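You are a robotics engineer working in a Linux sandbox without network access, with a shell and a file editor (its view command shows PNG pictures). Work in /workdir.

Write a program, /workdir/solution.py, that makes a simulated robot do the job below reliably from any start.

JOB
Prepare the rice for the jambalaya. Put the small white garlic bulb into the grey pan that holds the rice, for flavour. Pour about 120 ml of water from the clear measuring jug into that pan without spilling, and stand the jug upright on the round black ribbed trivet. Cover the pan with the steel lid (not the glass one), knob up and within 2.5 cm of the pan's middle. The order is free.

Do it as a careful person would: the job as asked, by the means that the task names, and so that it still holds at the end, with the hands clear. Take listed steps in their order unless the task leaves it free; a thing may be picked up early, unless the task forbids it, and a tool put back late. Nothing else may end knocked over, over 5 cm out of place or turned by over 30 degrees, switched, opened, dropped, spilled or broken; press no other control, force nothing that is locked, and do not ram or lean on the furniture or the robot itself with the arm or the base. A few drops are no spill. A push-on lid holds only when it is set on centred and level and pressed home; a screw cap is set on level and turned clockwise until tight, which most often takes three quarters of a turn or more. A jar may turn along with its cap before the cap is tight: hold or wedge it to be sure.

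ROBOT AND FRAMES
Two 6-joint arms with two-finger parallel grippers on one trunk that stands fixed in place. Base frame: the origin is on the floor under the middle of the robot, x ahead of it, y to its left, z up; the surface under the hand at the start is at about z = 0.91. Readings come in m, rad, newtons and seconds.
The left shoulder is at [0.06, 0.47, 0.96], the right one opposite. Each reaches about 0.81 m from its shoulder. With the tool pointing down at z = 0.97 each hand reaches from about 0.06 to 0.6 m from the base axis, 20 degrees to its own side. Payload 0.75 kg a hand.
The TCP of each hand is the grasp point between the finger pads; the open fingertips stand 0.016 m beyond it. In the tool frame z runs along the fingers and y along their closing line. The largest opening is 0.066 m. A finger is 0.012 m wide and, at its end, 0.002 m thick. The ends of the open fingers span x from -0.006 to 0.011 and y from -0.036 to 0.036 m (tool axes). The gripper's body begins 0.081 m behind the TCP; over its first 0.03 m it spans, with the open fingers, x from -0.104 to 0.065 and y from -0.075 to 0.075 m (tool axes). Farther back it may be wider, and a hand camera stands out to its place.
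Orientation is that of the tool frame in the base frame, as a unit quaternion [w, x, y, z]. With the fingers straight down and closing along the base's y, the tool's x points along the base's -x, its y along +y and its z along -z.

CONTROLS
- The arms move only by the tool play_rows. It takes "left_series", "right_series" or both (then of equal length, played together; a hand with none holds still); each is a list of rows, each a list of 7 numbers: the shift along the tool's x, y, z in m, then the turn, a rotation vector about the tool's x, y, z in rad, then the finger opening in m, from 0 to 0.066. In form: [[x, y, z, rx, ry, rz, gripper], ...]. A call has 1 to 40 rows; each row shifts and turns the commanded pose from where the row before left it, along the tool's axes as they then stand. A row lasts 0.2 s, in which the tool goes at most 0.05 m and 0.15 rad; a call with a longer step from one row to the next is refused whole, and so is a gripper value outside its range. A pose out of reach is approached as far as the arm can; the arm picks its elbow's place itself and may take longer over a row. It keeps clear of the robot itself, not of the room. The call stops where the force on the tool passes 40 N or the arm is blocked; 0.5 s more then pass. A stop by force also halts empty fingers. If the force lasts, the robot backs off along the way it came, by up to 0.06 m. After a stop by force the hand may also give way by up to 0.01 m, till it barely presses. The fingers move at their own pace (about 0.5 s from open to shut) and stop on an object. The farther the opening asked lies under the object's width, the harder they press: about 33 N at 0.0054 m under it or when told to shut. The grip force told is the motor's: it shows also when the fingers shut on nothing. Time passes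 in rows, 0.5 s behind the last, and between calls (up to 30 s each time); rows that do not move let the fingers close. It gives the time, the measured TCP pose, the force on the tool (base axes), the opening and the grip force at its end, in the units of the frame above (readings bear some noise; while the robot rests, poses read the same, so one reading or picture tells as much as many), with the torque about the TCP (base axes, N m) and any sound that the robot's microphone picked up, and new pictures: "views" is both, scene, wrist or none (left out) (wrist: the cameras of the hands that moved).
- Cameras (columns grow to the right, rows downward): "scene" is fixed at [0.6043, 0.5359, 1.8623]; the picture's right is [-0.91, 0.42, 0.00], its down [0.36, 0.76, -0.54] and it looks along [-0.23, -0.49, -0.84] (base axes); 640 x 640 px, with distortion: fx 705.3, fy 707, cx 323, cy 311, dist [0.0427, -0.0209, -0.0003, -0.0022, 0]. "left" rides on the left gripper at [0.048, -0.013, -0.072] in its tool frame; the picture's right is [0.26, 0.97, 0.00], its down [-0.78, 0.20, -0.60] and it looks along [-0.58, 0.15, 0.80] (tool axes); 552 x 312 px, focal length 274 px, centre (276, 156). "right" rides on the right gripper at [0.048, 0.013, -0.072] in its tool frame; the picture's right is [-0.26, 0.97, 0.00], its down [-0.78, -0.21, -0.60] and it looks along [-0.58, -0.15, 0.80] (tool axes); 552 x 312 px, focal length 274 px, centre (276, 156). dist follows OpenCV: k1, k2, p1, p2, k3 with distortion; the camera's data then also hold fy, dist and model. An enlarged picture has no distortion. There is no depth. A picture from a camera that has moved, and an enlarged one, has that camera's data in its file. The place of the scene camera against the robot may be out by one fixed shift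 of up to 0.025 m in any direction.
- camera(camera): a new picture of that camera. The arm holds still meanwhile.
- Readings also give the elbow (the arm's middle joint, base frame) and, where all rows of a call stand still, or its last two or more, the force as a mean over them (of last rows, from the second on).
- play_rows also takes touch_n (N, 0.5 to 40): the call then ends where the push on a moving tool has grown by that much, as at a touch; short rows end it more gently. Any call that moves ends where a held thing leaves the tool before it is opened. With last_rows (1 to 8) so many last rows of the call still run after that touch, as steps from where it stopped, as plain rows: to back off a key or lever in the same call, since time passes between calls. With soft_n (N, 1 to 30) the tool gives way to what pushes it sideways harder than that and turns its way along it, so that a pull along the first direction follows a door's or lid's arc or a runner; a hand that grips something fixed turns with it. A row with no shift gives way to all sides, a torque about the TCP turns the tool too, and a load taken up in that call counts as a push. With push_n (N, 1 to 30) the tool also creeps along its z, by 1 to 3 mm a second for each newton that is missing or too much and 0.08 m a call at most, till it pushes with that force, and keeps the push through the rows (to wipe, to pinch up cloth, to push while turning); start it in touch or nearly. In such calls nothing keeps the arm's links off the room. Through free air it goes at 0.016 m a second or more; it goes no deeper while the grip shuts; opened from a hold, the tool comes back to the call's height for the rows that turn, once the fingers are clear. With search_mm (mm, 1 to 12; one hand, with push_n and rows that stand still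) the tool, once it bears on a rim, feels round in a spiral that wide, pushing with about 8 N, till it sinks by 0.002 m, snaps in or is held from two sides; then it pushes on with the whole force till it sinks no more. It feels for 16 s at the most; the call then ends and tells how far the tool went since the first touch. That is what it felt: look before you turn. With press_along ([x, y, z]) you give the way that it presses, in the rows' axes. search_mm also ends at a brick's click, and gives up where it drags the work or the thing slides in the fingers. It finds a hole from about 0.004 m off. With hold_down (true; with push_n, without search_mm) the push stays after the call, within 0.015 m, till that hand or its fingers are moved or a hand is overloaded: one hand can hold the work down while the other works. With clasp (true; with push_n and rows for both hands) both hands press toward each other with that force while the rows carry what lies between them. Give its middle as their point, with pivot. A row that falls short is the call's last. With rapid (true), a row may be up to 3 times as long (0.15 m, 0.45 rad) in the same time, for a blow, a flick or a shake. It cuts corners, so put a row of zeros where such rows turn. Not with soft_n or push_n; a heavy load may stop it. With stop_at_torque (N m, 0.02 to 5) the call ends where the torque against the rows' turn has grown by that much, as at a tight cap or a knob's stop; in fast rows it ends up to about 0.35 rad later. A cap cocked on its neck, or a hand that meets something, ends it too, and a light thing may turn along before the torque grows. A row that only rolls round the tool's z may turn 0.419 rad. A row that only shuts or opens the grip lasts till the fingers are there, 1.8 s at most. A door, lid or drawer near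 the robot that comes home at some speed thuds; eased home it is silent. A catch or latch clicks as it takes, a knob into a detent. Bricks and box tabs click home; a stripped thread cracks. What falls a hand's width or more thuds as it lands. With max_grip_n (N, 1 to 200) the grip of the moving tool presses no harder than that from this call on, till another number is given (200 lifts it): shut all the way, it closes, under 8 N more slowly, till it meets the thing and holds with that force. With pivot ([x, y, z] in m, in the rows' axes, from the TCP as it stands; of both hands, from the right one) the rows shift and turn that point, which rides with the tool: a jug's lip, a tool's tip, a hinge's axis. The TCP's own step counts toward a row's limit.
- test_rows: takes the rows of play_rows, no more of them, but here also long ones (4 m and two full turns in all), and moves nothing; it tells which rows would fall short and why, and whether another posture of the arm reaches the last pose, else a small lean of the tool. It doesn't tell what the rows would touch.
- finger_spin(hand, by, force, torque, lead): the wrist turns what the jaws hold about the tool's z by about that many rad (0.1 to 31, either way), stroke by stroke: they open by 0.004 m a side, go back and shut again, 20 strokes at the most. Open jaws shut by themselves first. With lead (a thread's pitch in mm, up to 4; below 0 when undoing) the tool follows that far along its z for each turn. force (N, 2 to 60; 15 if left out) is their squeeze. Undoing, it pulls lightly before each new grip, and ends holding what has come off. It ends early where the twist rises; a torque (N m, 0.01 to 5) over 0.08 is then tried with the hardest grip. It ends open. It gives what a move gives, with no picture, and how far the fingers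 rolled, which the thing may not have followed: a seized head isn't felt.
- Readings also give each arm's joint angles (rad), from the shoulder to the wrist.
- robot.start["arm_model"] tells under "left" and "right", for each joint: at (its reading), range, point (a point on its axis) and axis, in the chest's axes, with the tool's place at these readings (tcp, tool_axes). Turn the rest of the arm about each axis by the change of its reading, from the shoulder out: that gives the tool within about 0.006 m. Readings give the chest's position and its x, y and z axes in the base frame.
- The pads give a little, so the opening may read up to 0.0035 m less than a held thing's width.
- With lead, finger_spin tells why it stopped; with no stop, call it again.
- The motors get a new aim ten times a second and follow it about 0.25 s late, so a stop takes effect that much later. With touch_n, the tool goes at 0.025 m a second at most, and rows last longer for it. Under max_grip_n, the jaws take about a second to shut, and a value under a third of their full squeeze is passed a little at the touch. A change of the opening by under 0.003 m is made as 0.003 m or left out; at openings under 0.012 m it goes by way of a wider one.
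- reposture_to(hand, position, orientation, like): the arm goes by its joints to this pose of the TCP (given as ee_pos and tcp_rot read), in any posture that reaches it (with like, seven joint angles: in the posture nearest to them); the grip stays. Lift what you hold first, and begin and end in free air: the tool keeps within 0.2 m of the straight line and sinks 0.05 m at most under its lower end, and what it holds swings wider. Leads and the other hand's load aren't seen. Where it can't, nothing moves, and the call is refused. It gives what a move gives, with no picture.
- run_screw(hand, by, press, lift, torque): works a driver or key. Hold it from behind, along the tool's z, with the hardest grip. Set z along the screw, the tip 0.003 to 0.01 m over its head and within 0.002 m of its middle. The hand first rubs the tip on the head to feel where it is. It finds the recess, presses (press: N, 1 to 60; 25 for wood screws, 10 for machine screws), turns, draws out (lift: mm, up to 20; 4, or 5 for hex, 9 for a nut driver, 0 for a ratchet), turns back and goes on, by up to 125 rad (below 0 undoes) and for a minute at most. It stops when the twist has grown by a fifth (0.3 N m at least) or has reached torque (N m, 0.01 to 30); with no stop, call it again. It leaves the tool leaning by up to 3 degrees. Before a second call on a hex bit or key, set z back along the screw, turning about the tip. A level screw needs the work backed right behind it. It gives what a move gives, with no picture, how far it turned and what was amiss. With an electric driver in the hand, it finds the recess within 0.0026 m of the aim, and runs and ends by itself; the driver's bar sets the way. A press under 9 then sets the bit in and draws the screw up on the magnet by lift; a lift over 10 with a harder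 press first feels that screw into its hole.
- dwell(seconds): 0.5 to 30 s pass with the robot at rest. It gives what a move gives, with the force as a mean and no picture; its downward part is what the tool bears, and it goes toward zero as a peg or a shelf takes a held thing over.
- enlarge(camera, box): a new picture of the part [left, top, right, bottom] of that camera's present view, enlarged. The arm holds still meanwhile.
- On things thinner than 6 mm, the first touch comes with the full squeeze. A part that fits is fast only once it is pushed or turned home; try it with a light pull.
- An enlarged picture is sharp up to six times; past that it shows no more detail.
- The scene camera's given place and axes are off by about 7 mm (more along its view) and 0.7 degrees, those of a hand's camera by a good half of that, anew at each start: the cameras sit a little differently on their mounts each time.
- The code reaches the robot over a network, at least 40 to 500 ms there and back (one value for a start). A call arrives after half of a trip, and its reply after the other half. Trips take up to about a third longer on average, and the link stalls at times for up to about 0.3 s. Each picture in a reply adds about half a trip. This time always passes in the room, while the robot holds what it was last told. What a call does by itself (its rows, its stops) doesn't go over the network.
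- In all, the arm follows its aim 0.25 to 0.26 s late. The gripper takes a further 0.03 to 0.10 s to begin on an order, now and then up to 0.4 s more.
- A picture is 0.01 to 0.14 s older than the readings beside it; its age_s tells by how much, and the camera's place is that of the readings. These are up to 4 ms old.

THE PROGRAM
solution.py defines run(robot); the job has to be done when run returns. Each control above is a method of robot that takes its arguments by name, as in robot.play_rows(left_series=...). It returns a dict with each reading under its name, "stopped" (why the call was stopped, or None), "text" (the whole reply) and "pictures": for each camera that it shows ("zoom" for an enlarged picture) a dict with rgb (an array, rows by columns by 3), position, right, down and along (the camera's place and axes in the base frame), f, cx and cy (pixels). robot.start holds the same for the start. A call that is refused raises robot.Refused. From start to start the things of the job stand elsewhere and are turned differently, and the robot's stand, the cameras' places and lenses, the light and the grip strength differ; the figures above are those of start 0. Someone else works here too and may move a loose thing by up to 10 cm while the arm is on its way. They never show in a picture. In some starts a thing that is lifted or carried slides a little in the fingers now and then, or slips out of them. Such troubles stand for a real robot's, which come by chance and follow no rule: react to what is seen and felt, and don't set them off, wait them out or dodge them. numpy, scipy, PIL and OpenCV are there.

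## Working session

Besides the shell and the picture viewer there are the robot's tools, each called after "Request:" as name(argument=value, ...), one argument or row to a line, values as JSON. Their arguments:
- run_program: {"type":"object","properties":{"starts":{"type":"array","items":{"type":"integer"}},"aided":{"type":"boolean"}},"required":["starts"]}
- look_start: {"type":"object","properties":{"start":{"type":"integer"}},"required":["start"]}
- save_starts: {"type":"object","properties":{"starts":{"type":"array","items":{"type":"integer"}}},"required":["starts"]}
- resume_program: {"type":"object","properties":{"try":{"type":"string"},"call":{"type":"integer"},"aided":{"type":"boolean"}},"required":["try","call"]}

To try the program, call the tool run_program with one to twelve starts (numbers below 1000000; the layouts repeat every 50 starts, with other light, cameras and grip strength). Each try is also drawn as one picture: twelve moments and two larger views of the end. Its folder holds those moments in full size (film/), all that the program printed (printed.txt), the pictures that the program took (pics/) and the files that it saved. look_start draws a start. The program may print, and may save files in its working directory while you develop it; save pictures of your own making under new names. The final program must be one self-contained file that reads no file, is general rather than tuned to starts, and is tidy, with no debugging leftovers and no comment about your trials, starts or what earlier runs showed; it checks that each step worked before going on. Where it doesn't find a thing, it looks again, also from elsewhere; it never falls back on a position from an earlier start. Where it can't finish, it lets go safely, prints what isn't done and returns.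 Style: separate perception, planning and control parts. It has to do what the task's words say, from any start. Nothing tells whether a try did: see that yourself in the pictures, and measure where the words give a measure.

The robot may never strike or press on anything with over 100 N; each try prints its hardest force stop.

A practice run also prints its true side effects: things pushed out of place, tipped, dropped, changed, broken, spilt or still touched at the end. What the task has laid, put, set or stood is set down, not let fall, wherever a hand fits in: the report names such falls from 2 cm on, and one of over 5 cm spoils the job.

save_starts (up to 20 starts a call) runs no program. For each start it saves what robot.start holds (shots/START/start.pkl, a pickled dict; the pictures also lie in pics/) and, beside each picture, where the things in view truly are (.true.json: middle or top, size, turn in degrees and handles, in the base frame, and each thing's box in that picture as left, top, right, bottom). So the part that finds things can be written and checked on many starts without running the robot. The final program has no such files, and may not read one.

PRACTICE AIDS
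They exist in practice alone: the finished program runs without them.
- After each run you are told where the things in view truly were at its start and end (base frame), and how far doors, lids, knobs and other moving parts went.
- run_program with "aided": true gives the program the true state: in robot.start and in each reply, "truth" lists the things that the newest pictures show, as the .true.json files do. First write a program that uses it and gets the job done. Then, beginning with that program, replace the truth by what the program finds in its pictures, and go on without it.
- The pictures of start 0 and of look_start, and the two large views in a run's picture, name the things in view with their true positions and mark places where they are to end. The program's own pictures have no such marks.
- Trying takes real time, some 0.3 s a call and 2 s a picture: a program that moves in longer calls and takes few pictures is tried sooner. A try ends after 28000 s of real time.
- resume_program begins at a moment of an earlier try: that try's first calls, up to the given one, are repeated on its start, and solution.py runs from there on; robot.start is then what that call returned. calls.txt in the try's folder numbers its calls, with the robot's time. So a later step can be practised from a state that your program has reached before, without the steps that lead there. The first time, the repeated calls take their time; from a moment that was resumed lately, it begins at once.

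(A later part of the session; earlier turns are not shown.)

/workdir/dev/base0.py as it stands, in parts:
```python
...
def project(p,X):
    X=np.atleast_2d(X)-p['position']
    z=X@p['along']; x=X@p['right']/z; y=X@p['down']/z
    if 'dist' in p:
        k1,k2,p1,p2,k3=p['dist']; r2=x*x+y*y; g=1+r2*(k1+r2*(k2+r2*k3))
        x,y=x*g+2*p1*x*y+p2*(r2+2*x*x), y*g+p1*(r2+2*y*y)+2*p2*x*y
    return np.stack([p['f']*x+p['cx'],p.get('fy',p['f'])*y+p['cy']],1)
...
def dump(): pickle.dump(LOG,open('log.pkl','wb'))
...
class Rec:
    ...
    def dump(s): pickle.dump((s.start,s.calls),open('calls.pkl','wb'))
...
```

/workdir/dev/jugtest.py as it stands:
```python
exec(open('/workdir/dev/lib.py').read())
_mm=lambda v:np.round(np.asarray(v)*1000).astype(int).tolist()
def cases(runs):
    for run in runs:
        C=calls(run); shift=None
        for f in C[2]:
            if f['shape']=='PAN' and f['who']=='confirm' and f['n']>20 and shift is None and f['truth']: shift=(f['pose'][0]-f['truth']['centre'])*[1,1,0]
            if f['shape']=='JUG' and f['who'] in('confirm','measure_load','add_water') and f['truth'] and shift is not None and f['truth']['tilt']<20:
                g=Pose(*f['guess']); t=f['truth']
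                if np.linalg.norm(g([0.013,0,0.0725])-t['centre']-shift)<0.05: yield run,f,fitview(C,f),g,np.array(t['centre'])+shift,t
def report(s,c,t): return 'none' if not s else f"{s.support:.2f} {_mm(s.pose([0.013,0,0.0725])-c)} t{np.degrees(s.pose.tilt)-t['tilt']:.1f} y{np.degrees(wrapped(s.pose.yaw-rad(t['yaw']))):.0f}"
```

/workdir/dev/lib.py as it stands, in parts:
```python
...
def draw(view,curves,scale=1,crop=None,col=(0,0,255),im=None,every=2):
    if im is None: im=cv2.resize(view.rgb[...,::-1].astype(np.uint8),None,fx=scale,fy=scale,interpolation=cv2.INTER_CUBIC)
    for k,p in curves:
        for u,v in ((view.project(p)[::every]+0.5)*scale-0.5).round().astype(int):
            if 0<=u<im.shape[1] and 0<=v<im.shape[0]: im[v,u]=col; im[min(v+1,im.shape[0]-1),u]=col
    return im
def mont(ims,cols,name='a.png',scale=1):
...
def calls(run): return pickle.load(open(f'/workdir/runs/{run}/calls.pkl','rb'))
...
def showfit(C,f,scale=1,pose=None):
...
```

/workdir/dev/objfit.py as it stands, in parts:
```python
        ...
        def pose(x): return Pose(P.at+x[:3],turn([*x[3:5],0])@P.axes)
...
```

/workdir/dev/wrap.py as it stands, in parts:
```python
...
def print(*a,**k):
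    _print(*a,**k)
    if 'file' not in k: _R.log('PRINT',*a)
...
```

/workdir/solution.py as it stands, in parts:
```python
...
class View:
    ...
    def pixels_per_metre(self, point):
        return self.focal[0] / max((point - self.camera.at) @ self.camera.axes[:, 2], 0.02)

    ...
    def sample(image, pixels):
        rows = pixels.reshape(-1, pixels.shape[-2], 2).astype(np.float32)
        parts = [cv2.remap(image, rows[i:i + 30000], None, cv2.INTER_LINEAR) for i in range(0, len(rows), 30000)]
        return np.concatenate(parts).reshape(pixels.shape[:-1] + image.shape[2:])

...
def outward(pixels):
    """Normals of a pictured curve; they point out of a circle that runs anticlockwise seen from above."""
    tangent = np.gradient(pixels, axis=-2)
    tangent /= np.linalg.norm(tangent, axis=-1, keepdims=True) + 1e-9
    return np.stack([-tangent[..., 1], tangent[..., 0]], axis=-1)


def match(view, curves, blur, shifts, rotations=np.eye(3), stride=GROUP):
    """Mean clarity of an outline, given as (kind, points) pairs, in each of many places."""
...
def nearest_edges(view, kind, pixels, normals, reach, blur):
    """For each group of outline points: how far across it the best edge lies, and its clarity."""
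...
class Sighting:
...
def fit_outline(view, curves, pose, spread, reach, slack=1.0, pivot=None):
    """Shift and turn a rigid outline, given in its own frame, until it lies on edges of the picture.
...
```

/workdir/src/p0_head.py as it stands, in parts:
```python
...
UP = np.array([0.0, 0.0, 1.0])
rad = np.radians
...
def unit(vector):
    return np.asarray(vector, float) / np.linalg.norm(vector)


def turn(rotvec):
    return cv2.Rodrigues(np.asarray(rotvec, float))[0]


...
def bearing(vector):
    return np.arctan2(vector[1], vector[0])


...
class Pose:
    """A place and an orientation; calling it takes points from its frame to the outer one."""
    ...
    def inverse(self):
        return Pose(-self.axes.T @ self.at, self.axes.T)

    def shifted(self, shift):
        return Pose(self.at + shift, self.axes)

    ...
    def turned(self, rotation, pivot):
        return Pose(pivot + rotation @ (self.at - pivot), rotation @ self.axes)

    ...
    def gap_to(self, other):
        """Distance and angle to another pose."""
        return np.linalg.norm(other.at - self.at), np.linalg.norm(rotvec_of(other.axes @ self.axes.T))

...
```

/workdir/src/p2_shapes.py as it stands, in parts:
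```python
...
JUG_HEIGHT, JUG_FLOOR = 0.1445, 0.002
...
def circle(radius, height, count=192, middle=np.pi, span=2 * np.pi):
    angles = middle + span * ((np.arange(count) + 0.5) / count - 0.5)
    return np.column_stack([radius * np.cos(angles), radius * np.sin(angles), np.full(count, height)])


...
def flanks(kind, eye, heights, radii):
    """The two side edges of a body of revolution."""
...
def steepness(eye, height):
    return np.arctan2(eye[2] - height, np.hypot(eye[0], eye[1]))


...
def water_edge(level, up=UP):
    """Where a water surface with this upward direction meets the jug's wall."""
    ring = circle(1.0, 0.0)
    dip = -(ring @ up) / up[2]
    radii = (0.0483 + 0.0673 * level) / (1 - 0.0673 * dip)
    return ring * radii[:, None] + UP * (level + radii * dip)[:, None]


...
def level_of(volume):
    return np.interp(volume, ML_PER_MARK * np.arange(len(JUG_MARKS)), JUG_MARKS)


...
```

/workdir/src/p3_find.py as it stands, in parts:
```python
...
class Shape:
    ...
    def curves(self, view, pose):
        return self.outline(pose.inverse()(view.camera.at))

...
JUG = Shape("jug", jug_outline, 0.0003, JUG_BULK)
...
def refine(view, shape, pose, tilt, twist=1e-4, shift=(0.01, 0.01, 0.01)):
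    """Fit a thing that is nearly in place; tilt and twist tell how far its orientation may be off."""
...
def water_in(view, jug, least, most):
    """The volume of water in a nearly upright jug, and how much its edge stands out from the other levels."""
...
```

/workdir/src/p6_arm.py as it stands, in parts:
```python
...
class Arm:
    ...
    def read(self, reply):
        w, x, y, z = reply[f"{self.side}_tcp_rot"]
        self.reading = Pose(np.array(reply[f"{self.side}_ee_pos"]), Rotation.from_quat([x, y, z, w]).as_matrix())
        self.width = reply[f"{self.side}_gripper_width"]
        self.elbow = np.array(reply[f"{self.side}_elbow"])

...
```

View /workdir/pics/a.png

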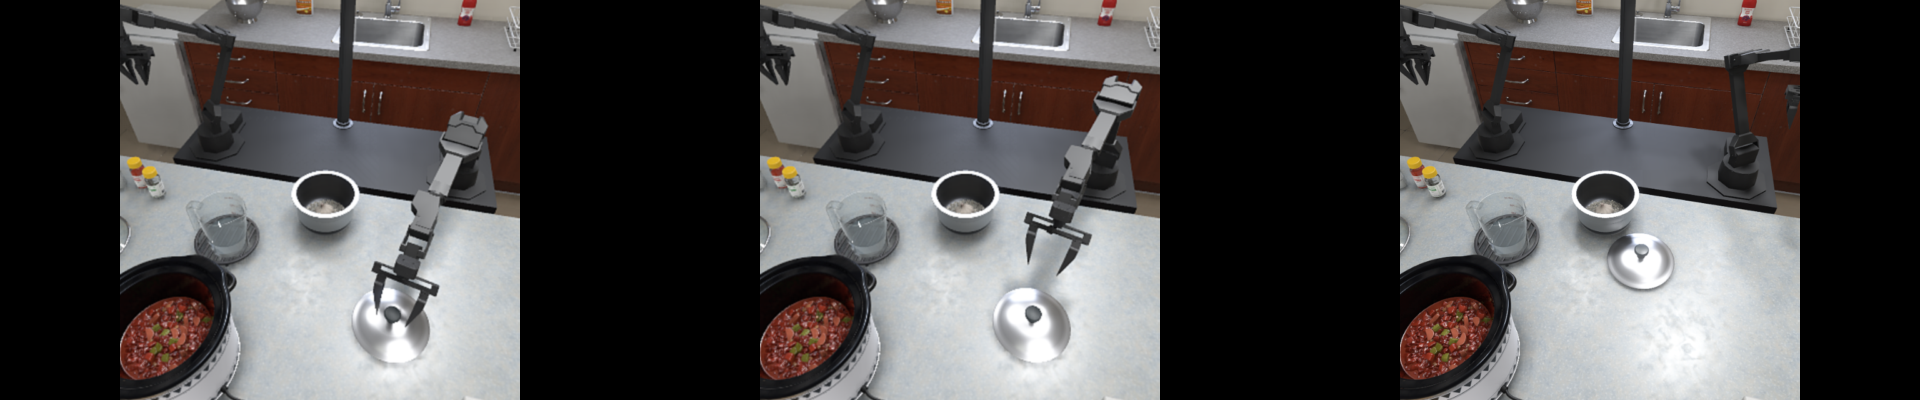

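```bash
cd /workdir
cat > dev/t.py <<'E'
exec(open('/workdir/dev/jugtest.py').read())
ims=[]
R=[r.split('/')[-1] for r in sorted(glob.glob('/workdir/runs/01[3-6]_*'))]
for run,f,v,g,c,t in cases(R):
    s=f['pose'] and Sighting(Pose(*f['pose']),f['merit'],1)
    print(run,f['n'],f['who'],report(s,c,t),'water %.0f %.2f'%water_in(v,s.pose,50,750) if s else '', 'elev %.0f'%np.degrees(steepness(g.inverse()(v.camera.at),0.07)),'az %.0f'%(np.degrees(bearing(g.inverse()(v.camera.at)))%360), '%.2f px/mm'%(v.pixels_per_metre(c)/1000))
E
python dev/t.py
```

```text
015_start15 70 measure_load 0.74 [-2, 2, -2] t0.7 y6 water 312 0.31 elev 34 az 137 2.20 px/mm
015_start15 75 measure_load 0.80 [-2, 3, -2] t-0.5 y5 water 310 0.27 elev 34 az 137 2.22 px/mm
015_start15 80 measure_load 0.81 [-2, 2, -1] t0.5 y5 water 311 0.28 elev 35 az 138 2.22 px/mm
015_start15 85 measure_load 0.80 [-2, 2, -1] t0.3 y5 water 310 0.30 elev 35 az 138 2.22 px/mm
015_start15 92 measure_load 0.91 [2, 0, 0] t-0.2 y-1 water 310 0.35 elev 53 az 169 2.20 px/mm
015_start15 97 measure_load 0.90 [2, 0, -1] t0.1 y0 water 311 0.37 elev 54 az 170 2.19 px/mm
015_start15 102 measure_load 0.89 [2, 0, -1] t-0.9 y-1 water 310 0.37 elev 54 az 170 2.20 px/mm
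015_start15 107 measure_load 0.88 [2, 0, -1] t0.2 y-0 water 310 0.37 elev 54 az 170 2.20 px/mm
015_start27 70 measure_load 0.93 [-4, 0, 2] t-0.2 y0 water 287 0.37 elev 44 az 205 2.22 px/mm
015_start27 75 measure_load 0.88 [-4, 0, 1] t-1.3 y-0 water 288 0.39 elev 44 az 204 2.22 px/mm
016_start0 50 confirm 0.75 [-3, -21, -16] t1.5 y-0 water 389 0.33 elev 44 az 186 2.22 px/mm
016_start0 63 confirm 0.80 [0, -6, -4] t0.4 y-0 water 401 0.49 elev 44 az 187 2.23 px/mm
016_start0 81 measure_load 0.72 [0, -3, 0] t-1.0 y1 water 365 0.36 elev 47 az 150 2.25 px/mm
016_start0 83 measure_load 0.78 [1, -3, 0] t-1.5 y1 water 367 0.40 elev 48 az 150 2.23 px/mm
016_start0 88 measure_load 0.90 [3, -6, -4] t0.2 y1 water 402 0.43 elev 46 az 207 2.23 px/mm
016_start0 91 measure_load 0.81 [0, -20, -16] t-0.3 y1 water 392 0.18 elev 45 az 208 2.22 px/mm
016_start0 93 measure_load 0.80 [1, -20, -17] t-0.7 y1 water 389 0.19 elev 45 az 207 2.26 px/mm
016_start0 106 confirm 0.44 [3, -16, -3] t0.5 y-2 water 314 0.20 elev 46 az 208 2.25 px/mm
016_start0 107 confirm 0.50 [3, -18, -6] t0.6 y-2 water 318 0.20 elev 46 az 208 2.25 px/mm
016_start0 108 confirm 0.49 [3, -18, -6] t0.5 y-2 water 317 0.20 elev 46 az 208 2.25 px/mm
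016_start15 47 confirm 0.91 [0, -1, -2] t0.6 y-0 water 308 0.53 elev 55 az 181 2.19 px/mm
016_start15 63 measure_load 0.75 [-13, 30, -25] t1.1 y1 water 342 0.09 elev 36 az 138 2.28 px/mm
016_start15 66 measure_load 0.80 [-2, 3, -2] t0.4 y2 water 310 0.28 elev 35 az 137 2.31 px/mm
016_start15 69 measure_load 0.86 [-1, 4, -1] t0.5 y-0 water 310 0.29 elev 35 az 138 2.23 px/mm
016_start15 72 measure_load 0.92 [2, -1, 0] t0.3 y-1 water 310 0.36 elev 54 az 169 2.18 px/mm
016_start15 83 confirm 0.81 [2, -1, -1] t0.6 y-0 water 309 0.42 elev 55 az 170 2.20 px/mm
016_start27 50 confirm 0.95 [-4, -4, -3] t0.2 y-0 water 328 0.41 elev 48 az 309 2.23 px/mm
016_start27 67 measure_load 0.90 [-5, -1, -4] t0.2 y-0 water 327 0.25 elev 44 az 197 2.22 px/mm
016_start27 72 measure_load 0.97 [-5, 0, -4] t0.0 y1 water 327 0.31 elev 46 az 187 2.23 px/mm
016_start27 77 measure_load 0.87 [-6, -1, -5] t0.7 y1 water 330 0.18 elev 35 az 215 2.22 px/mm
016_start27 83 measure_load 0.84 [-3, -3, -4] t-0.1 y0 water 329 0.32 elev 48 az 274 2.24 px/mm
016_start27 88 measure_load 0.85 [-2, -3, -4] t-0.0 y1 water 331 0.35 elev 48 az 276 2.24 px/mm
016_start27 93 measure_load 0.85 [-2, -3, -4] t-0.1 y1 water 329 0.32 elev 49 az 276 2.24 px/mm
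016_start7 49 confirm 0.95 [-11, -2, -4] t0.2 y-0 water 375 0.53 elev 39 az 113 2.24 px/mm
016_start7 68 measure_load 0.86 [-16, -8, -10] t1.1 y1 water 351 0.31 elev 43 az 71 2.26 px/mm
016_start7 71 measure_load 0.87 [-19, -8, -13] t-0.7 y0 water 359 0.31 elev 45 az 73 2.30 px/mm
016_start7 74 measure_load 0.87 [-20, -8, -14] t-0.8 y0 water 358 0.31 elev 44 az 74 2.29 px/mm
016_start7 81 measure_load 0.67 [-33, -22, -35] t0.5 y2 water 394 0.23 elev 44 az 131 2.29 px/mm
016_start7 100 confirm 0.76 [-18, -12, -16] t0.9 y0 water 362 0.17 elev 46 az 130 2.28 px/mm
```

```bash
cd /workdir; cat > dev/t.py <<'E'
exec(open('/workdir/dev/jugtest.py').read())
ims=[]
for run,f,v,g,c,t in cases(['016_start0','016_start7','016_start15']):
    if (run[9:],f['n']) in [('7',74),('7',81),('0',50),('0',83),('0',91),('15',63)]:
        P=Pose(*f['pose']); im=showfit(calls(run),f,2)
        raw=cv2.resize(v.rgb[...,::-1].astype(np.uint8),None,fx=2,fy=2,interpolation=cv2.INTER_CUBIC)
        draw(v,[(k,P(p)) for k,p in JUG.curves(v,P)],2,im=raw,every=4)
        u,w=(v.project(P(UP*0.07))*2).astype(int); ims.append(raw[max(w-420,0):w+400,max(u-380,0):u+380]); cv2.putText(ims[-1],f"{run} {f['n']}",(4,14),0,0.5,(0,255,0),1)
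mont(ims,3,scale=0.85)
E
python dev/t.py
```

```text
(no output)
```

View /workdir/pics/a.png

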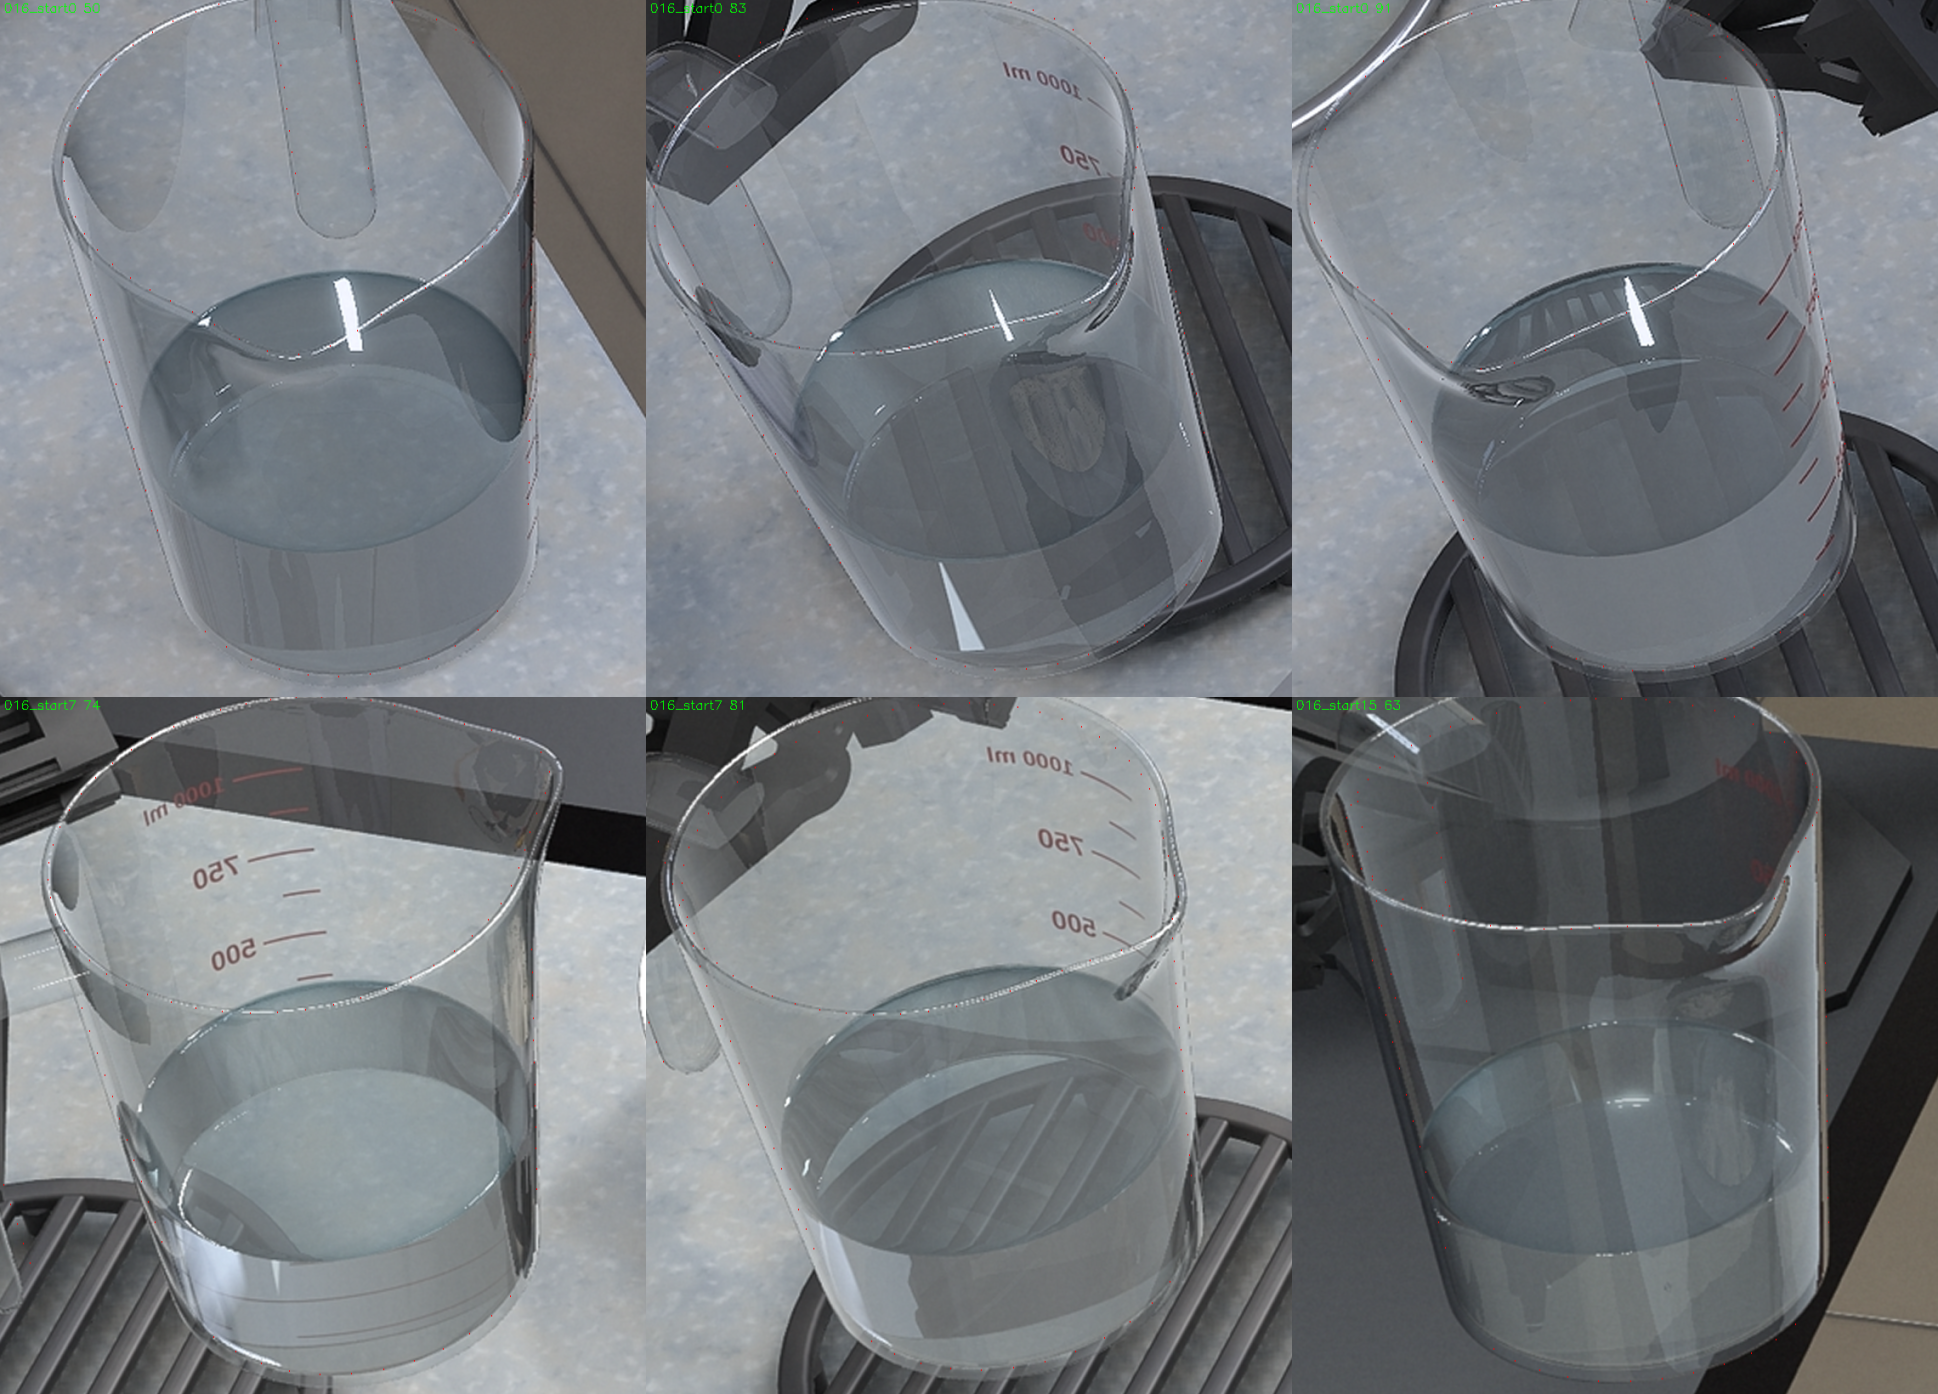

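```bash
cd /workdir; cat > dev/t.py <<'E'
exec(open('/workdir/dev/jugtest.py').read())
R=[r.split('/')[-1] for r in sorted(glob.glob('/workdir/runs/01[3-6]_*'))]
out=[]
def score(v,P,blur=1.0): return match(v,JUG.curves(v,P),blur,P.at[None],P.axes,stride=1)[0]
for run,f,v,g,c,t in cases(R):
    if not f['pose']: continue
    P=Pose(*f['pose']); mid=P(UP*0.1); ray=unit(mid-v.camera.at); side=unit(np.cross(ray,UP)); t0=time.time()
    S=[]
    for d in (-0.03,-0.015,0,0.015):
        for a in rad([-2,0,2]):
            Q=P.turned(turn(side*a),mid).shifted(ray*d); s=refine(v,JUG,Q,0.015,0.03,[0.004]*3); S.append((score(v,s.pose),s))
    S.sort(key=lambda x:-x[0]); s=S[0][1]
    print(run,f['n'],'old %.2f'%score(v,P),report(Sighting(P,f['merit'],1),c,t),'| new %.2f'%S[0][0],report(s,c,t),'water %.0f %.2f'%water_in(v,s.pose,50,750),'%.1fs'%(time.time()-t0))
    out.append((run,f['n'],s.pose.at,s.pose.axes))
pickle.dump(out,open('/workdir/dev/jugposes.pkl','wb'))
E
python dev/t.py
```

```text
015_start15 70 old 0.81 0.74 [-2, 2, -2] t0.7 y6 | new 0.81 0.72 [-2, 2, -2] t0.8 y6 water 312 0.31 1.0s
015_start15 75 old 0.76 0.80 [-2, 3, -2] t-0.5 y5 | new 0.83 0.80 [-8, 14, -8] t-0.3 y5 water 282 0.26 0.8s
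015_start15 80 old 0.76 0.81 [-2, 2, -1] t0.5 y5 | new 0.81 0.79 [-8, 13, -7] t1.1 y5 water 282 0.27 0.5s
015_start15 85 old 0.76 0.80 [-2, 2, -1] t0.3 y5 | new 0.83 0.75 [-4, 6, -4] t0.6 y5 water 309 0.30 0.5s
015_start15 92 old 0.89 0.91 [2, 0, 0] t-0.2 y-1 | new 0.89 0.91 [2, 0, 0] t-0.2 y-1 water 310 0.35 0.5s
015_start15 97 old 0.88 0.90 [2, 0, -1] t0.1 y0 | new 0.89 0.89 [2, 0, -2] t0.1 y0 water 310 0.37 0.5s
015_start15 102 old 0.89 0.89 [2, 0, -1] t-0.9 y-1 | new 0.89 0.89 [2, 0, -1] t-1.0 y-1 water 311 0.37 0.5s
015_start15 107 old 0.88 0.88 [2, 0, -1] t0.2 y-0 | new 0.88 0.87 [2, 0, -2] t0.3 y-0 water 310 0.36 0.5s
015_start27 70 old 0.94 0.93 [-4, 0, 2] t-0.2 y0 | new 0.95 0.84 [-8, 1, -3] t-0.0 y-0 water 289 0.30 0.5s
015_start27 75 old 0.95 0.88 [-4, 0, 1] t-1.3 y-0 | new 0.97 0.91 [-11, 2, -7] t-1.3 y-0 water 295 0.33 0.5s
016_start0 50 old 0.73 0.75 [-3, -21, -16] t1.5 y-0 | new 0.81 0.87 [1, -6, -3] t0.5 y-0 water 402 0.53 0.5s
016_start0 63 old 0.76 0.80 [0, -6, -4] t0.4 y-0 | new 0.78 0.81 [-3, -22, -17] t1.6 y0 water 389 0.31 0.5s
016_start0 81 old 0.72 0.72 [0, -3, 0] t-1.0 y1 | new 0.77 0.78 [1, -11, -10] t-0.9 y1 water 388 0.28 0.5s
016_start0 83 old 0.75 0.78 [1, -3, 0] t-1.5 y1 | new 0.76 0.78 [1, 4, 10] t-0.9 y0 water 352 0.43 0.5s
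016_start0 88 old 0.87 0.90 [3, -6, -4] t0.2 y1 | new 0.87 0.91 [3, -5, -3] t0.2 y1 water 402 0.43 0.5s
016_start0 91 old 0.79 0.81 [0, -20, -16] t-0.3 y1 | new 0.84 0.88 [2, -5, -3] t-0.6 y1 water 403 0.37 0.5s
016_start0 93 old 0.76 0.80 [1, -20, -17] t-0.7 y1 | new 0.82 0.87 [3, -7, -5] t0.1 y0 water 400 0.38 0.6s
016_start0 106 old 0.50 0.44 [3, -16, -3] t0.5 y-2 | new 0.52 0.50 [2, -2, 7] t2.5 y-0 water 348 0.31 0.5s
016_start0 107 old 0.49 0.50 [3, -18, -6] t0.6 y-2 | new 0.53 0.46 [2, 3, 13] t0.8 y0 water 348 0.32 0.5s
016_start0 108 old 0.49 0.49 [3, -18, -6] t0.5 y-2 | new 0.52 0.47 [2, 3, 13] t0.6 y0 water 348 0.32 0.5s
016_start15 47 old 0.90 0.91 [0, -1, -2] t0.6 y-0 | new 0.91 0.91 [0, -1, -2] t0.6 y-0 water 309 0.53 0.5s
016_start15 63 old 0.77 0.75 [-13, 30, -25] t1.1 y1 | new 0.91 0.91 [-2, 3, -2] t-1.0 y-1 water 312 0.30 0.5s
016_start15 66 old 0.80 0.80 [-2, 3, -2] t0.4 y2 | new 0.84 0.87 [-3, 5, -4] t0.2 y2 water 310 0.28 0.5s
016_start15 69 old 0.87 0.86 [-1, 4, -1] t0.5 y-0 | new 0.92 0.89 [-2, 5, -2] t0.5 y0 water 309 0.29 0.5s
016_start15 72 old 0.91 0.92 [2, -1, 0] t0.3 y-1 | new 0.91 0.92 [2, -1, 0] t0.3 y-1 water 310 0.36 0.5s
016_start15 83 old 0.83 0.81 [2, -1, -1] t0.6 y-0 | new 0.84 0.81 [2, -1, -1] t0.7 y-0 water 310 0.41 0.5s
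016_start27 50 old 0.95 0.95 [-4, -4, -3] t0.2 y-0 | new 0.95 0.95 [-4, -4, -3] t0.2 y-0 water 328 0.41 0.5s
016_start27 67 old 0.96 0.90 [-5, -1, -4] t0.2 y-0 | new 0.96 0.95 [-11, 0, -10] t0.5 y0 water 331 0.26 0.5s
016_start27 72 old 0.98 0.97 [-5, 0, -4] t0.0 y1 | new 0.98 0.97 [-4, 0, -4] t-0.0 y1 water 327 0.31 0.5s
016_start27 77 old 0.95 0.87 [-6, -1, -5] t0.7 y1 | new 0.97 0.81 [-15, 0, -15] t1.3 y0 water 343 0.16 0.5s
016_start27 83 old 0.87 0.84 [-3, -3, -4] t-0.1 y0 | new 0.87 0.86 [-3, -3, -4] t-0.1 y0 water 329 0.32 0.5s
016_start27 88 old 0.86 0.85 [-2, -3, -4] t-0.0 y1 | new 0.86 0.84 [-2, -3, -4] t-0.0 y1 water 330 0.35 0.5s
016_start27 93 old 0.86 0.85 [-2, -3, -4] t-0.1 y1 | new 0.86 0.84 [-2, -3, -4] t-0.1 y1 water 329 0.32 0.5s
016_start7 49 old 0.94 0.95 [-11, -2, -4] t0.2 y-0 | new 0.95 0.95 [-11, -2, -4] t0.2 y-0 water 375 0.53 0.8s
016_start7 68 old 0.85 0.86 [-16, -8, -10] t1.1 y1 | new 0.90 0.88 [-8, -3, -3] t0.2 y-1 water 372 0.52 0.9s
016_start7 71 old 0.86 0.87 [-19, -8, -13] t-0.7 y0 | new 0.90 0.83 [-8, -3, -4] t-0.2 y-1 water 371 0.46 0.6s
016_start7 74 old 0.84 0.87 [-20, -8, -14] t-0.8 y0 | new 0.89 0.84 [-8, -3, -4] t-0.1 y-1 water 371 0.45 0.5s
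016_start7 81 old 0.68 0.67 [-33, -22, -35] t0.5 y2 | new 0.78 0.79 [-22, -16, -24] t0.4 y0 water 394 0.22 0.5s
016_start7 100 old 0.77 0.76 [-18, -12, -16] t0.9 y0 | new 0.82 0.79 [-8, -4, -5] t0.3 y-0 water 376 0.34 0.5s
```

```bash
cd /workdir; cat > dev/t.py <<'E'
exec(open('/workdir/dev/jugtest.py').read())
J={(r,n):Pose(a,x) for r,n,a,x in pickle.load(open('/workdir/dev/jugposes.pkl','rb'))}
good=[('015_start15',92),('016_start0',50),('016_start0',88),('016_start0',91),('016_start15',47),('016_start15',63),('016_start15',83),('016_start27',50),('016_start27',72),('016_start27',88),('016_start7',49),('016_start7',68),('016_start7',100)]
rows=[]
for run,f,v,g,c,t in cases(sorted({r for r,_ in good})):
    if (run,f['n']) not in good: continue
    P=J[run,f['n']]; eye=P.inverse()(v.camera.at); b=bearing(eye); h=np.linspace(0.004,0.14,170)
    rim=circle(1.0,JUG_HEIGHT,560,b); rim[:,:2]*=(0.0592+0.0117*np.exp(-(np.arctan2(rim[:,1],-rim[:,0])/0.3)**2))[:,None]
    lev=level_of(water_in(v,P,50,750)[0]); w=water_edge(lev,P.axes.T@UP); w=np.roll(w,-int(round((b-np.pi)/2/np.pi*192)),0); w=np.stack([np.interp(np.linspace(0,191,480),np.arange(192),w[:,i]) for i in range(3)],1)
    cs=[rim]+[p for _,p in flanks('g',eye,h,0.0508+0.0673*h)]+[circle(0.051,-0.0005,280,b,3.0),w]
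    parts=[]
    for p in cs:
        px=v.project(P(p)); n=outward(px); a=np.linspace(6,-10,96)*v.pixels_per_metre(c)/1000
        s=v.sample(v.rgb,px[None]+n[None]*a[:,None,None])[...,::-1]; s=np.clip((s-s.mean())*2.2+128,0,255).astype(np.uint8).copy()
        s[35,:6]=(0,0,255); s[35,-6:]=(0,0,255); s[35,s.shape[1]//2-3:s.shape[1]//2+3]=(0,0,255); parts.append(np.pad(s,((0,4),(0,6),(0,0))))
    rows.append(np.hstack(parts))
mont(rows,1)
E
python dev/t.py
```

```text
(no output)
```

View /workdir/pics/a.png

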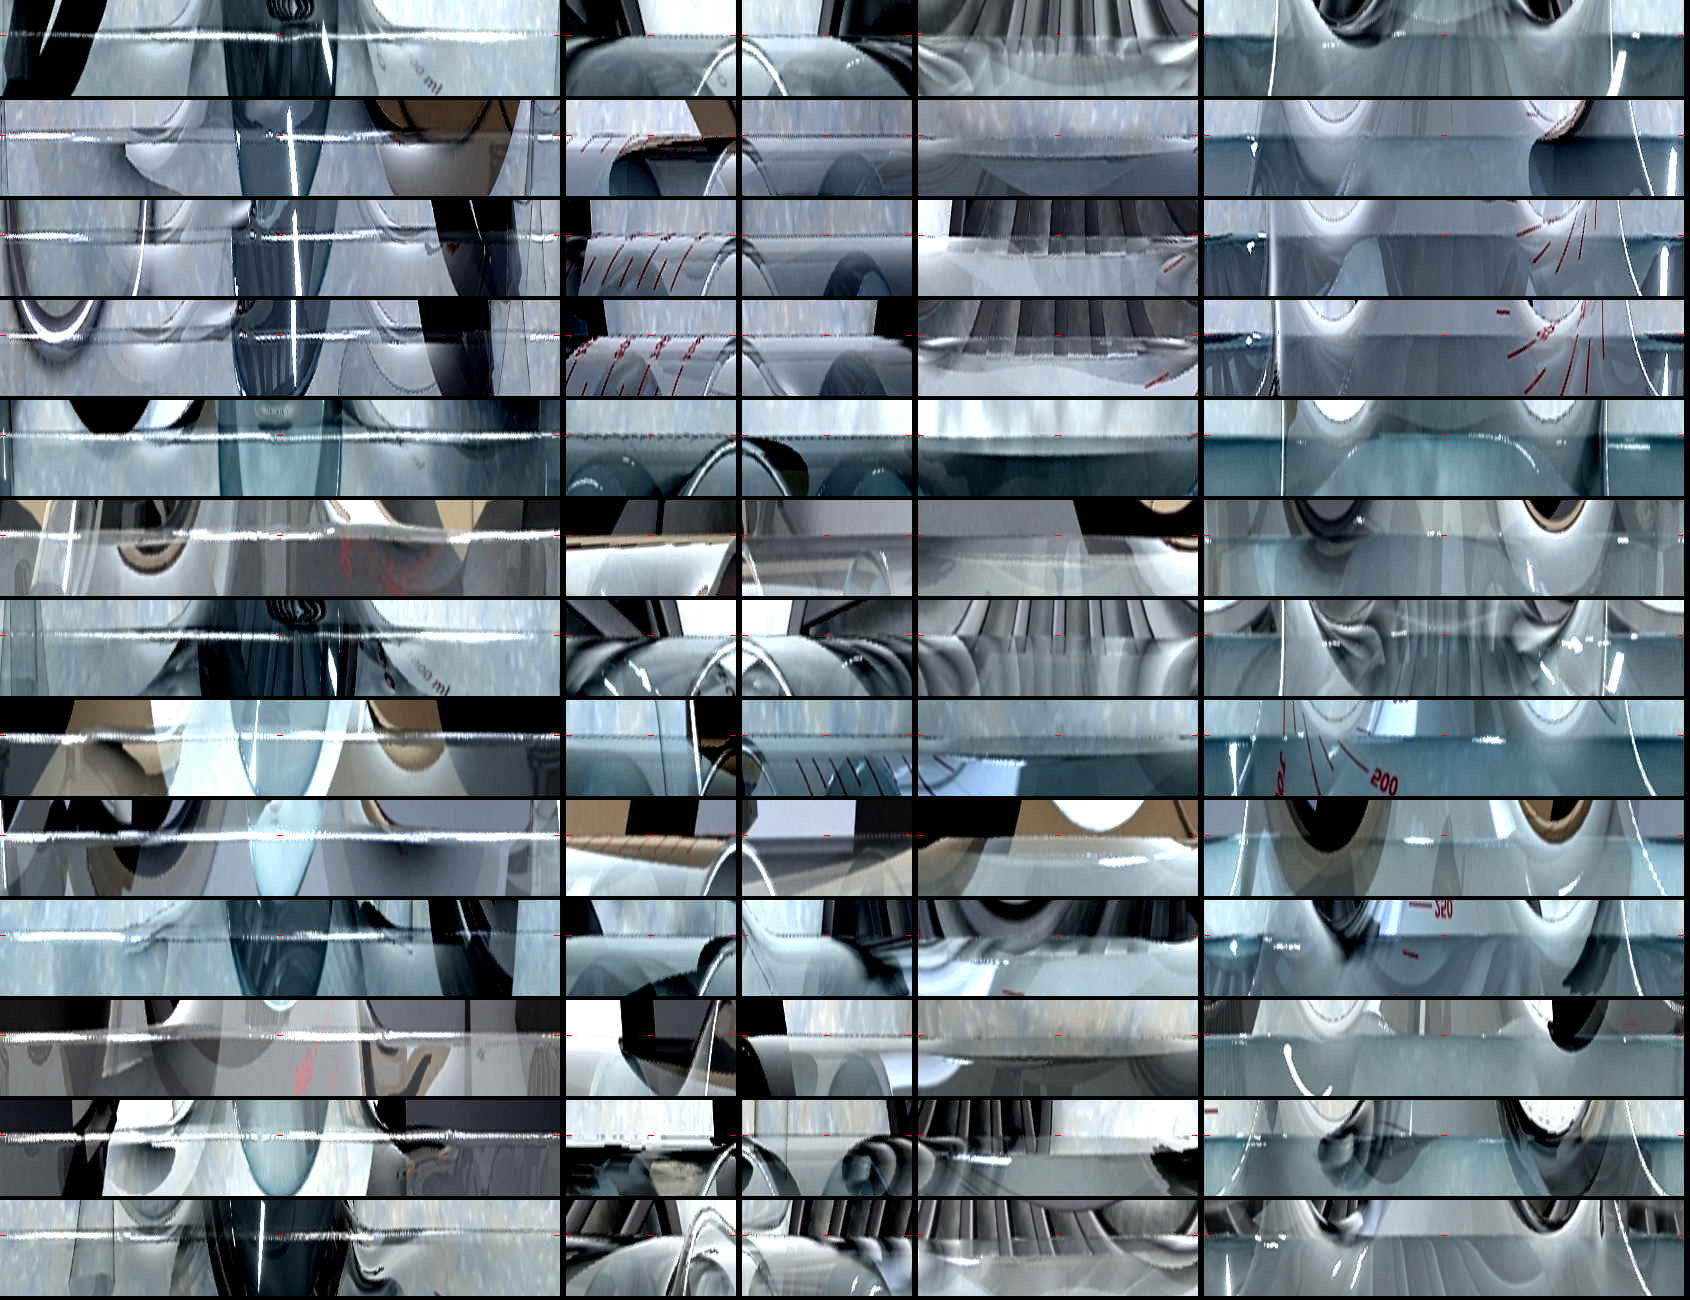

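```bash
cd /workdir; cat > dev/t.py <<'E'
exec(open('/workdir/dev/jugtest.py').read())
import os
R=[r.split('/')[-1] for r in sorted(glob.glob('/workdir/runs/01[3-6]_*'))]
def full(v,P,vol):
    eye=P.inverse()(v.camera.at)
    return JUG.curves(v,P)+[("glass",circle(0.0486,0.0015,48,bearing(eye),2.0)),("water",water_edge(level_of(vol),P.axes.T@UP))]
def sharp(v,cs,P):
    out=[]
    for k,p in cs:
        px=v.project(P(p)); g,w,seen=nearest_edges(v,k,px,outward(px),2.0,1.0); out.append((w*np.exp(-0.5*(g/0.7)**2),seen))
    return sum(a.sum() for a,_ in out)/sum(b.sum() for _,b in out),[round(a.sum()/max(b.sum(),1),2) for a,b in out]
for run,f,v,g,c,t in cases(R):
    if not f['pose']: continue
    P=Pose(*f['pose']); mid=P(UP*0.1); ray=unit(mid-v.camera.at); side=unit(np.cross(ray,UP)); t0=time.time()
    S=[]
    for d in (-0.036,-0.024,-0.012,0,0.012):
        for a in rad([-1.5,0,1.5]):
            Q=P.turned(turn(side*a),mid).shifted(ray*d); Q=refine(v,JUG,Q,0.015,0.03,[0.004]*3).pose
            vol=water_in(v,Q,50,750)[0]; s=fit_outline(v,full(v,Q,vol),Q,[0.004]*3+[0.01,0.01,0.02],3)
            vol,so=water_in(v,s.pose,50,750); S.append((*sharp(v,full(v,s.pose,vol),s.pose),s,vol,so))
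    S.sort(key=lambda x:-x[0]); s=S[0][2]; other=[x for x in S if abs(x[3]-S[0][3])>8 or x[2].pose.gap_to(s.pose)[0]>0.008]
    print(run[2:],f['n'],'%.2f'%S[0][0],report(s,c,t),'water %.0f %.2f'%S[0][3:],'n',len(S)-len(other),other and '| 2nd %.2f %s %.0f'%(other[0][0],report(other[0][2],c,t),other[0][3]),'%.1fs'%(time.time()-t0))
E
python dev/t.py
```

```text
5_start15 70 0.51 0.63 [-4, 7, -4] t1.0 y6 water 301 0.29 n 3 | 2nd 0.51 0.69 [-2, 2, -1] t0.7 y6 312 4.1s
5_start15 75 0.54 0.68 [-2, 3, -2] t-0.4 y5 water 310 0.27 n 9 | 2nd 0.52 0.62 [-8, 14, -8] t-0.3 y5 282 4.3s
5_start15 80 0.54 0.71 [-3, 4, -2] t1.1 y5 water 310 0.29 n 8 | 2nd 0.48 0.62 [-7, 13, -7] t1.0 y5 284 4.3s
5_start15 85 0.54 0.69 [-2, 3, -1] t0.3 y5 water 310 0.30 n 9 | 2nd 0.52 0.65 [-7, 13, -7] t1.1 y4 283 4.3s
5_start15 92 0.70 0.80 [2, -1, 0] t-0.2 y-1 water 310 0.35 n 8 | 2nd 0.56 0.71 [2, 0, 0] t-0.5 y-1 299 4.5s
5_start15 97 0.70 0.78 [2, -1, -1] t0.2 y0 water 312 0.37 n 8 | 2nd 0.49 0.66 [2, -5, 7] t0.6 y-0 295 4.3s
5_start15 102 0.67 0.79 [2, 0, -1] t-1.0 y-1 water 310 0.37 n 8 | 2nd 0.53 0.64 [2, -4, 6] t-0.3 y-1 291 4.3s
5_start15 107 0.66 0.77 [2, -1, 0] t0.2 y-0 water 310 0.37 n 6 | 2nd 0.51 0.68 [2, -2, 5] t1.4 y-0 275 4.5s
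5_start27 70 0.57 0.72 [1, -1, 7] t-0.0 y0 water 282 0.39 n 9 | 2nd 0.53 0.70 [1, 0, 9] t0.3 y-0 261 4.0s
5_start27 75 0.58 0.70 [2, -2, 9] t-0.9 y-0 water 279 0.41 n 7 | 2nd 0.54 0.70 [-3, 0, 3] t-1.3 y-0 287 4.2s
6_start0 50 0.70 0.85 [0, -6, -4] t0.5 y-0 water 402 0.53 n 5 | 2nd 0.53 0.65 [2, 1, 9] t2.7 y-0 354 4.4s
6_start0 63 0.69 0.80 [0, -6, -4] t0.5 y-0 water 402 0.49 n 7 | 2nd 0.54 0.69 [2, 1, 5] t0.7 y-0 392 4.2s
6_start0 81 0.54 0.71 [0, 4, 6] t-0.6 y1 water 391 0.38 n 3 | 2nd 0.46 0.62 [0, -2, 2] t-0.7 y1 364 3.9s
6_start0 83 0.57 0.70 [1, 1, 6] t-1.2 y0 water 359 0.42 n 3 | 2nd 0.55 0.74 [0, 0, 1] t-1.1 y0 393 4.1s
6_start0 88 0.74 0.86 [3, -5, -3] t0.2 y1 water 403 0.43 n 7 | 2nd 0.59 0.77 [3, 1, 4] t0.4 y1 393 4.2s
6_start0 91 0.74 0.83 [2, -5, -3] t-0.6 y1 water 403 0.38 n 5 | 2nd 0.54 0.64 [2, 2, 8] t1.0 y1 361 4.2s
6_start0 93 0.69 0.81 [3, -6, -4] t0.1 y0 water 402 0.38 n 5 | 2nd 0.56 0.74 [3, -1, 2] t-0.2 y1 392 4.1s
6_start0 106 0.39 0.48 [3, 3, 15] t0.6 y-0 water 322 0.32 n 2 | 2nd 0.38 0.48 [2, 1, 10] t1.8 y-0 347 3.9s
6_start0 107 0.39 0.50 [2, 0, 9] t1.7 y-0 water 347 0.32 n 2 | 2nd 0.36 0.50 [3, 5, 16] t2.5 y0 339 4.7s
6_start0 108 0.38 0.49 [2, 1, 10] t1.9 y-0 water 347 0.32 n 2 | 2nd 0.36 0.51 [3, 6, 17] t2.3 y1 339 4.3s
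6_start15 47 0.78 0.87 [0, -1, -2] t0.6 y0 water 310 0.53 n 10 | 2nd 0.47 0.59 [-1, 4, -6] t1.7 y1 287 4.1s
6_start15 63 0.62 0.77 [-2, 3, -1] t-1.0 y-1 water 311 0.30 n 2 | 2nd 0.48 0.64 [-4, 6, -10] t1.5 y1 353 4.2s
6_start15 66 0.55 0.70 [-2, 2, -2] t0.3 y2 water 310 0.28 n 9 | 2nd 0.50 0.64 [-7, 11, -6] t1.4 y2 282 4.1s
6_start15 69 0.58 0.76 [-2, 5, -2] t0.6 y0 water 310 0.29 n 8 | 2nd 0.52 0.65 [-7, 15, -7] t0.8 y0 283 4.1s
6_start15 72 0.67 0.80 [2, -1, 0] t0.3 y-1 water 311 0.36 n 8 | 2nd 0.50 0.65 [1, -4, 7] t0.8 y-1 289 4.2s
6_start15 83 0.65 0.76 [2, -1, -1] t0.7 y-0 water 310 0.41 n 7 | 2nd 0.46 0.65 [1, -6, 9] t0.8 y0 299 4.4s
6_start27 50 0.78 0.87 [-4, -4, -3] t0.2 y-0 water 328 0.41 n 10 | 2nd 0.51 0.68 [-16, -8, -15] t0.9 y-0 314 4.3s
6_start27 67 0.63 0.77 [-7, 0, -6] t0.3 y-0 water 328 0.25 n 10 | 2nd 0.51 0.67 [3, -2, 5] t0.2 y-0 317 4.2s
6_start27 72 0.65 0.83 [-5, 0, -5] t0.1 y1 water 326 0.32 n 9 | 2nd 0.49 0.61 [3, -1, 5] t0.2 y1 312 4.1s
6_start27 77 0.58 0.70 [-5, -1, -4] t0.5 y0 water 327 0.19 n 7 | 2nd 0.54 0.70 [-10, -1, -9] t1.0 y1 336 4.2s
6_start27 83 0.62 0.76 [-2, -3, -4] t-0.1 y0 water 329 0.33 n 6 | 2nd 0.46 0.60 [1, -2, -1] t0.7 y-0 347 4.3s
6_start27 88 0.65 0.77 [-2, -3, -4] t0.1 y1 water 332 0.35 n 7 | 2nd 0.51 0.63 [-4, -4, -6] t-0.4 y0 319 4.3s
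6_start27 93 0.59 0.76 [-2, -3, -4] t-0.0 y1 water 330 0.32 n 9 | 2nd 0.43 0.59 [2, 0, 2] t0.6 y0 347 4.4s
6_start7 49 0.77 0.82 [-11, -2, -4] t0.2 y-1 water 375 0.53 n 11 | 2nd 0.55 0.71 [-5, 2, 1] t0.5 y-1 387 4.4s
6_start7 68 0.74 0.85 [-8, -4, -3] t0.2 y-1 water 372 0.52 n 4 | 2nd 0.53 0.64 [-5, -2, 4] t2.1 y-1 331 4.4s
6_start7 71 0.67 0.78 [-8, -3, -4] t-0.2 y-1 water 371 0.46 n 4 | 2nd 0.53 0.73 [-12, -5, -7] t-0.5 y0 361 4.3s
6_start7 74 0.66 0.82 [-8, -3, -4] t-0.1 y-1 water 371 0.45 n 4 | 2nd 0.54 0.70 [-20, -8, -14] t-0.8 y0 358 4.1s
6_start7 81 0.61 0.74 [-11, -6, -8] t0.8 y0 water 377 0.42 n 4 | 2nd 0.47 0.61 [-24, -17, -26] t0.3 y0 401 4.2s
6_start7 100 0.62 0.76 [-8, -4, -5] t0.2 y-0 water 375 0.34 n 2 | 2nd 0.49 0.67 [-4, 0, 2] t0.6 y-0 367 4.3s
```

```bash
cd /workdir; cat > dev/t.py <<'E'
exec(open('/workdir/dev/jugtest.py').read())
J={(r,n):Pose(a,x) for r,n,a,x in pickle.load(open('/workdir/dev/jugposes.pkl','rb'))}
ims=[]
for run,f,v,g,c,t in cases(['015_start27','016_start0','015_start15']):
    if (run[2]+run[9:],f['n']) in [('527',70),('60',81),('60',106),('515',70)]:
        P=Pose(*f['pose']); vol=water_in(v,P,50,750)[0]
        raw=cv2.resize((v.rgb[...,::-1]*(0.75+0.25*v.usable[...,None])).astype(np.uint8),None,fx=1.5,fy=1.5,interpolation=cv2.INTER_CUBIC)
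        draw(v,[(k,P(p)) for k,p in JUG.curves(v,P)+[('w',water_edge(level_of(vol),P.axes.T@UP))]],1.5,im=raw,every=4)
        ims.append(raw[100:860,100:860].copy()); cv2.putText(ims[-1],f"{run} {f['n']} {vol:.0f}",(4,14),0,0.5,(0,255,0),1)
mont(ims,2)
E
python dev/t.py; grep -n "jug\|water" runs/015_start27/log.txt | cut -c1-200 | head -30
```

```text
4:[10 5s] confirm jug sup 0.86 shown 1.00 shift [0, 1, -3] turn [-0.2 -0.  -0. ] tilt 0.2 ('vs true', [-2, -46, -3], 0) 0.3s
29:[47 82s] confirm jug sup 0.87 shown 1.00 shift [-2, -1, -3] turn [-0.2 -0.  -0. ] tilt 0.2 ('vs true', [-2, -45, -3], 0) 0.1s
31:[49 87s] align jug sup 0.84 shown 0.59 shift [3, 53, 2] turn [ 1.1 -1.6  3.1] tilt 2.0  2.8s
32:[49 87s] plan the jug 1.89 [ 0.53   -0.2111  1.0015] heading -19 lean 76
34:[51 96s] align jug sup 0.60 shown 0.59 shift [11, -19, -5] turn [ 0.9  0.8 -1.1] tilt 1.2  1.0s
36:[54 101s] align jug sup 0.67 shown 0.25 shift [-14, 17, 9] turn [ 0.4 -0.4 -4.5] tilt 0.6  0.1s
39:[59 110s] align jug sup 0.84 shown 0.21 shift [-5, -7, 3] turn [-0.4  0.3  1.5] tilt 0.5  0.4s
41:[63 116s] grip jug width 0.0048 truth [0.491, -0.249, 0.984]
45:[70 133s] measure_load jug sup 0.93 shown 0.62 shift [-5, -24, 2] turn [-6.1  3.3 -1.8] tilt 6.8 ('vs true', [-7, -48, 12], 7) 1.1s
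47:[75 143s] measure_load jug sup 0.88 shown 0.62 shift [0, 0, -1] turn [ 0.2  0.1 -0.2] tilt 0.7 ('vs true', [-3, -42, 4], 2) 0.1s
53:[80 148s] PRINT Stopping, because there is no clear way to the side of the pan. Not done: pour the water, stand the jug on the trivet, cover the pan.
```

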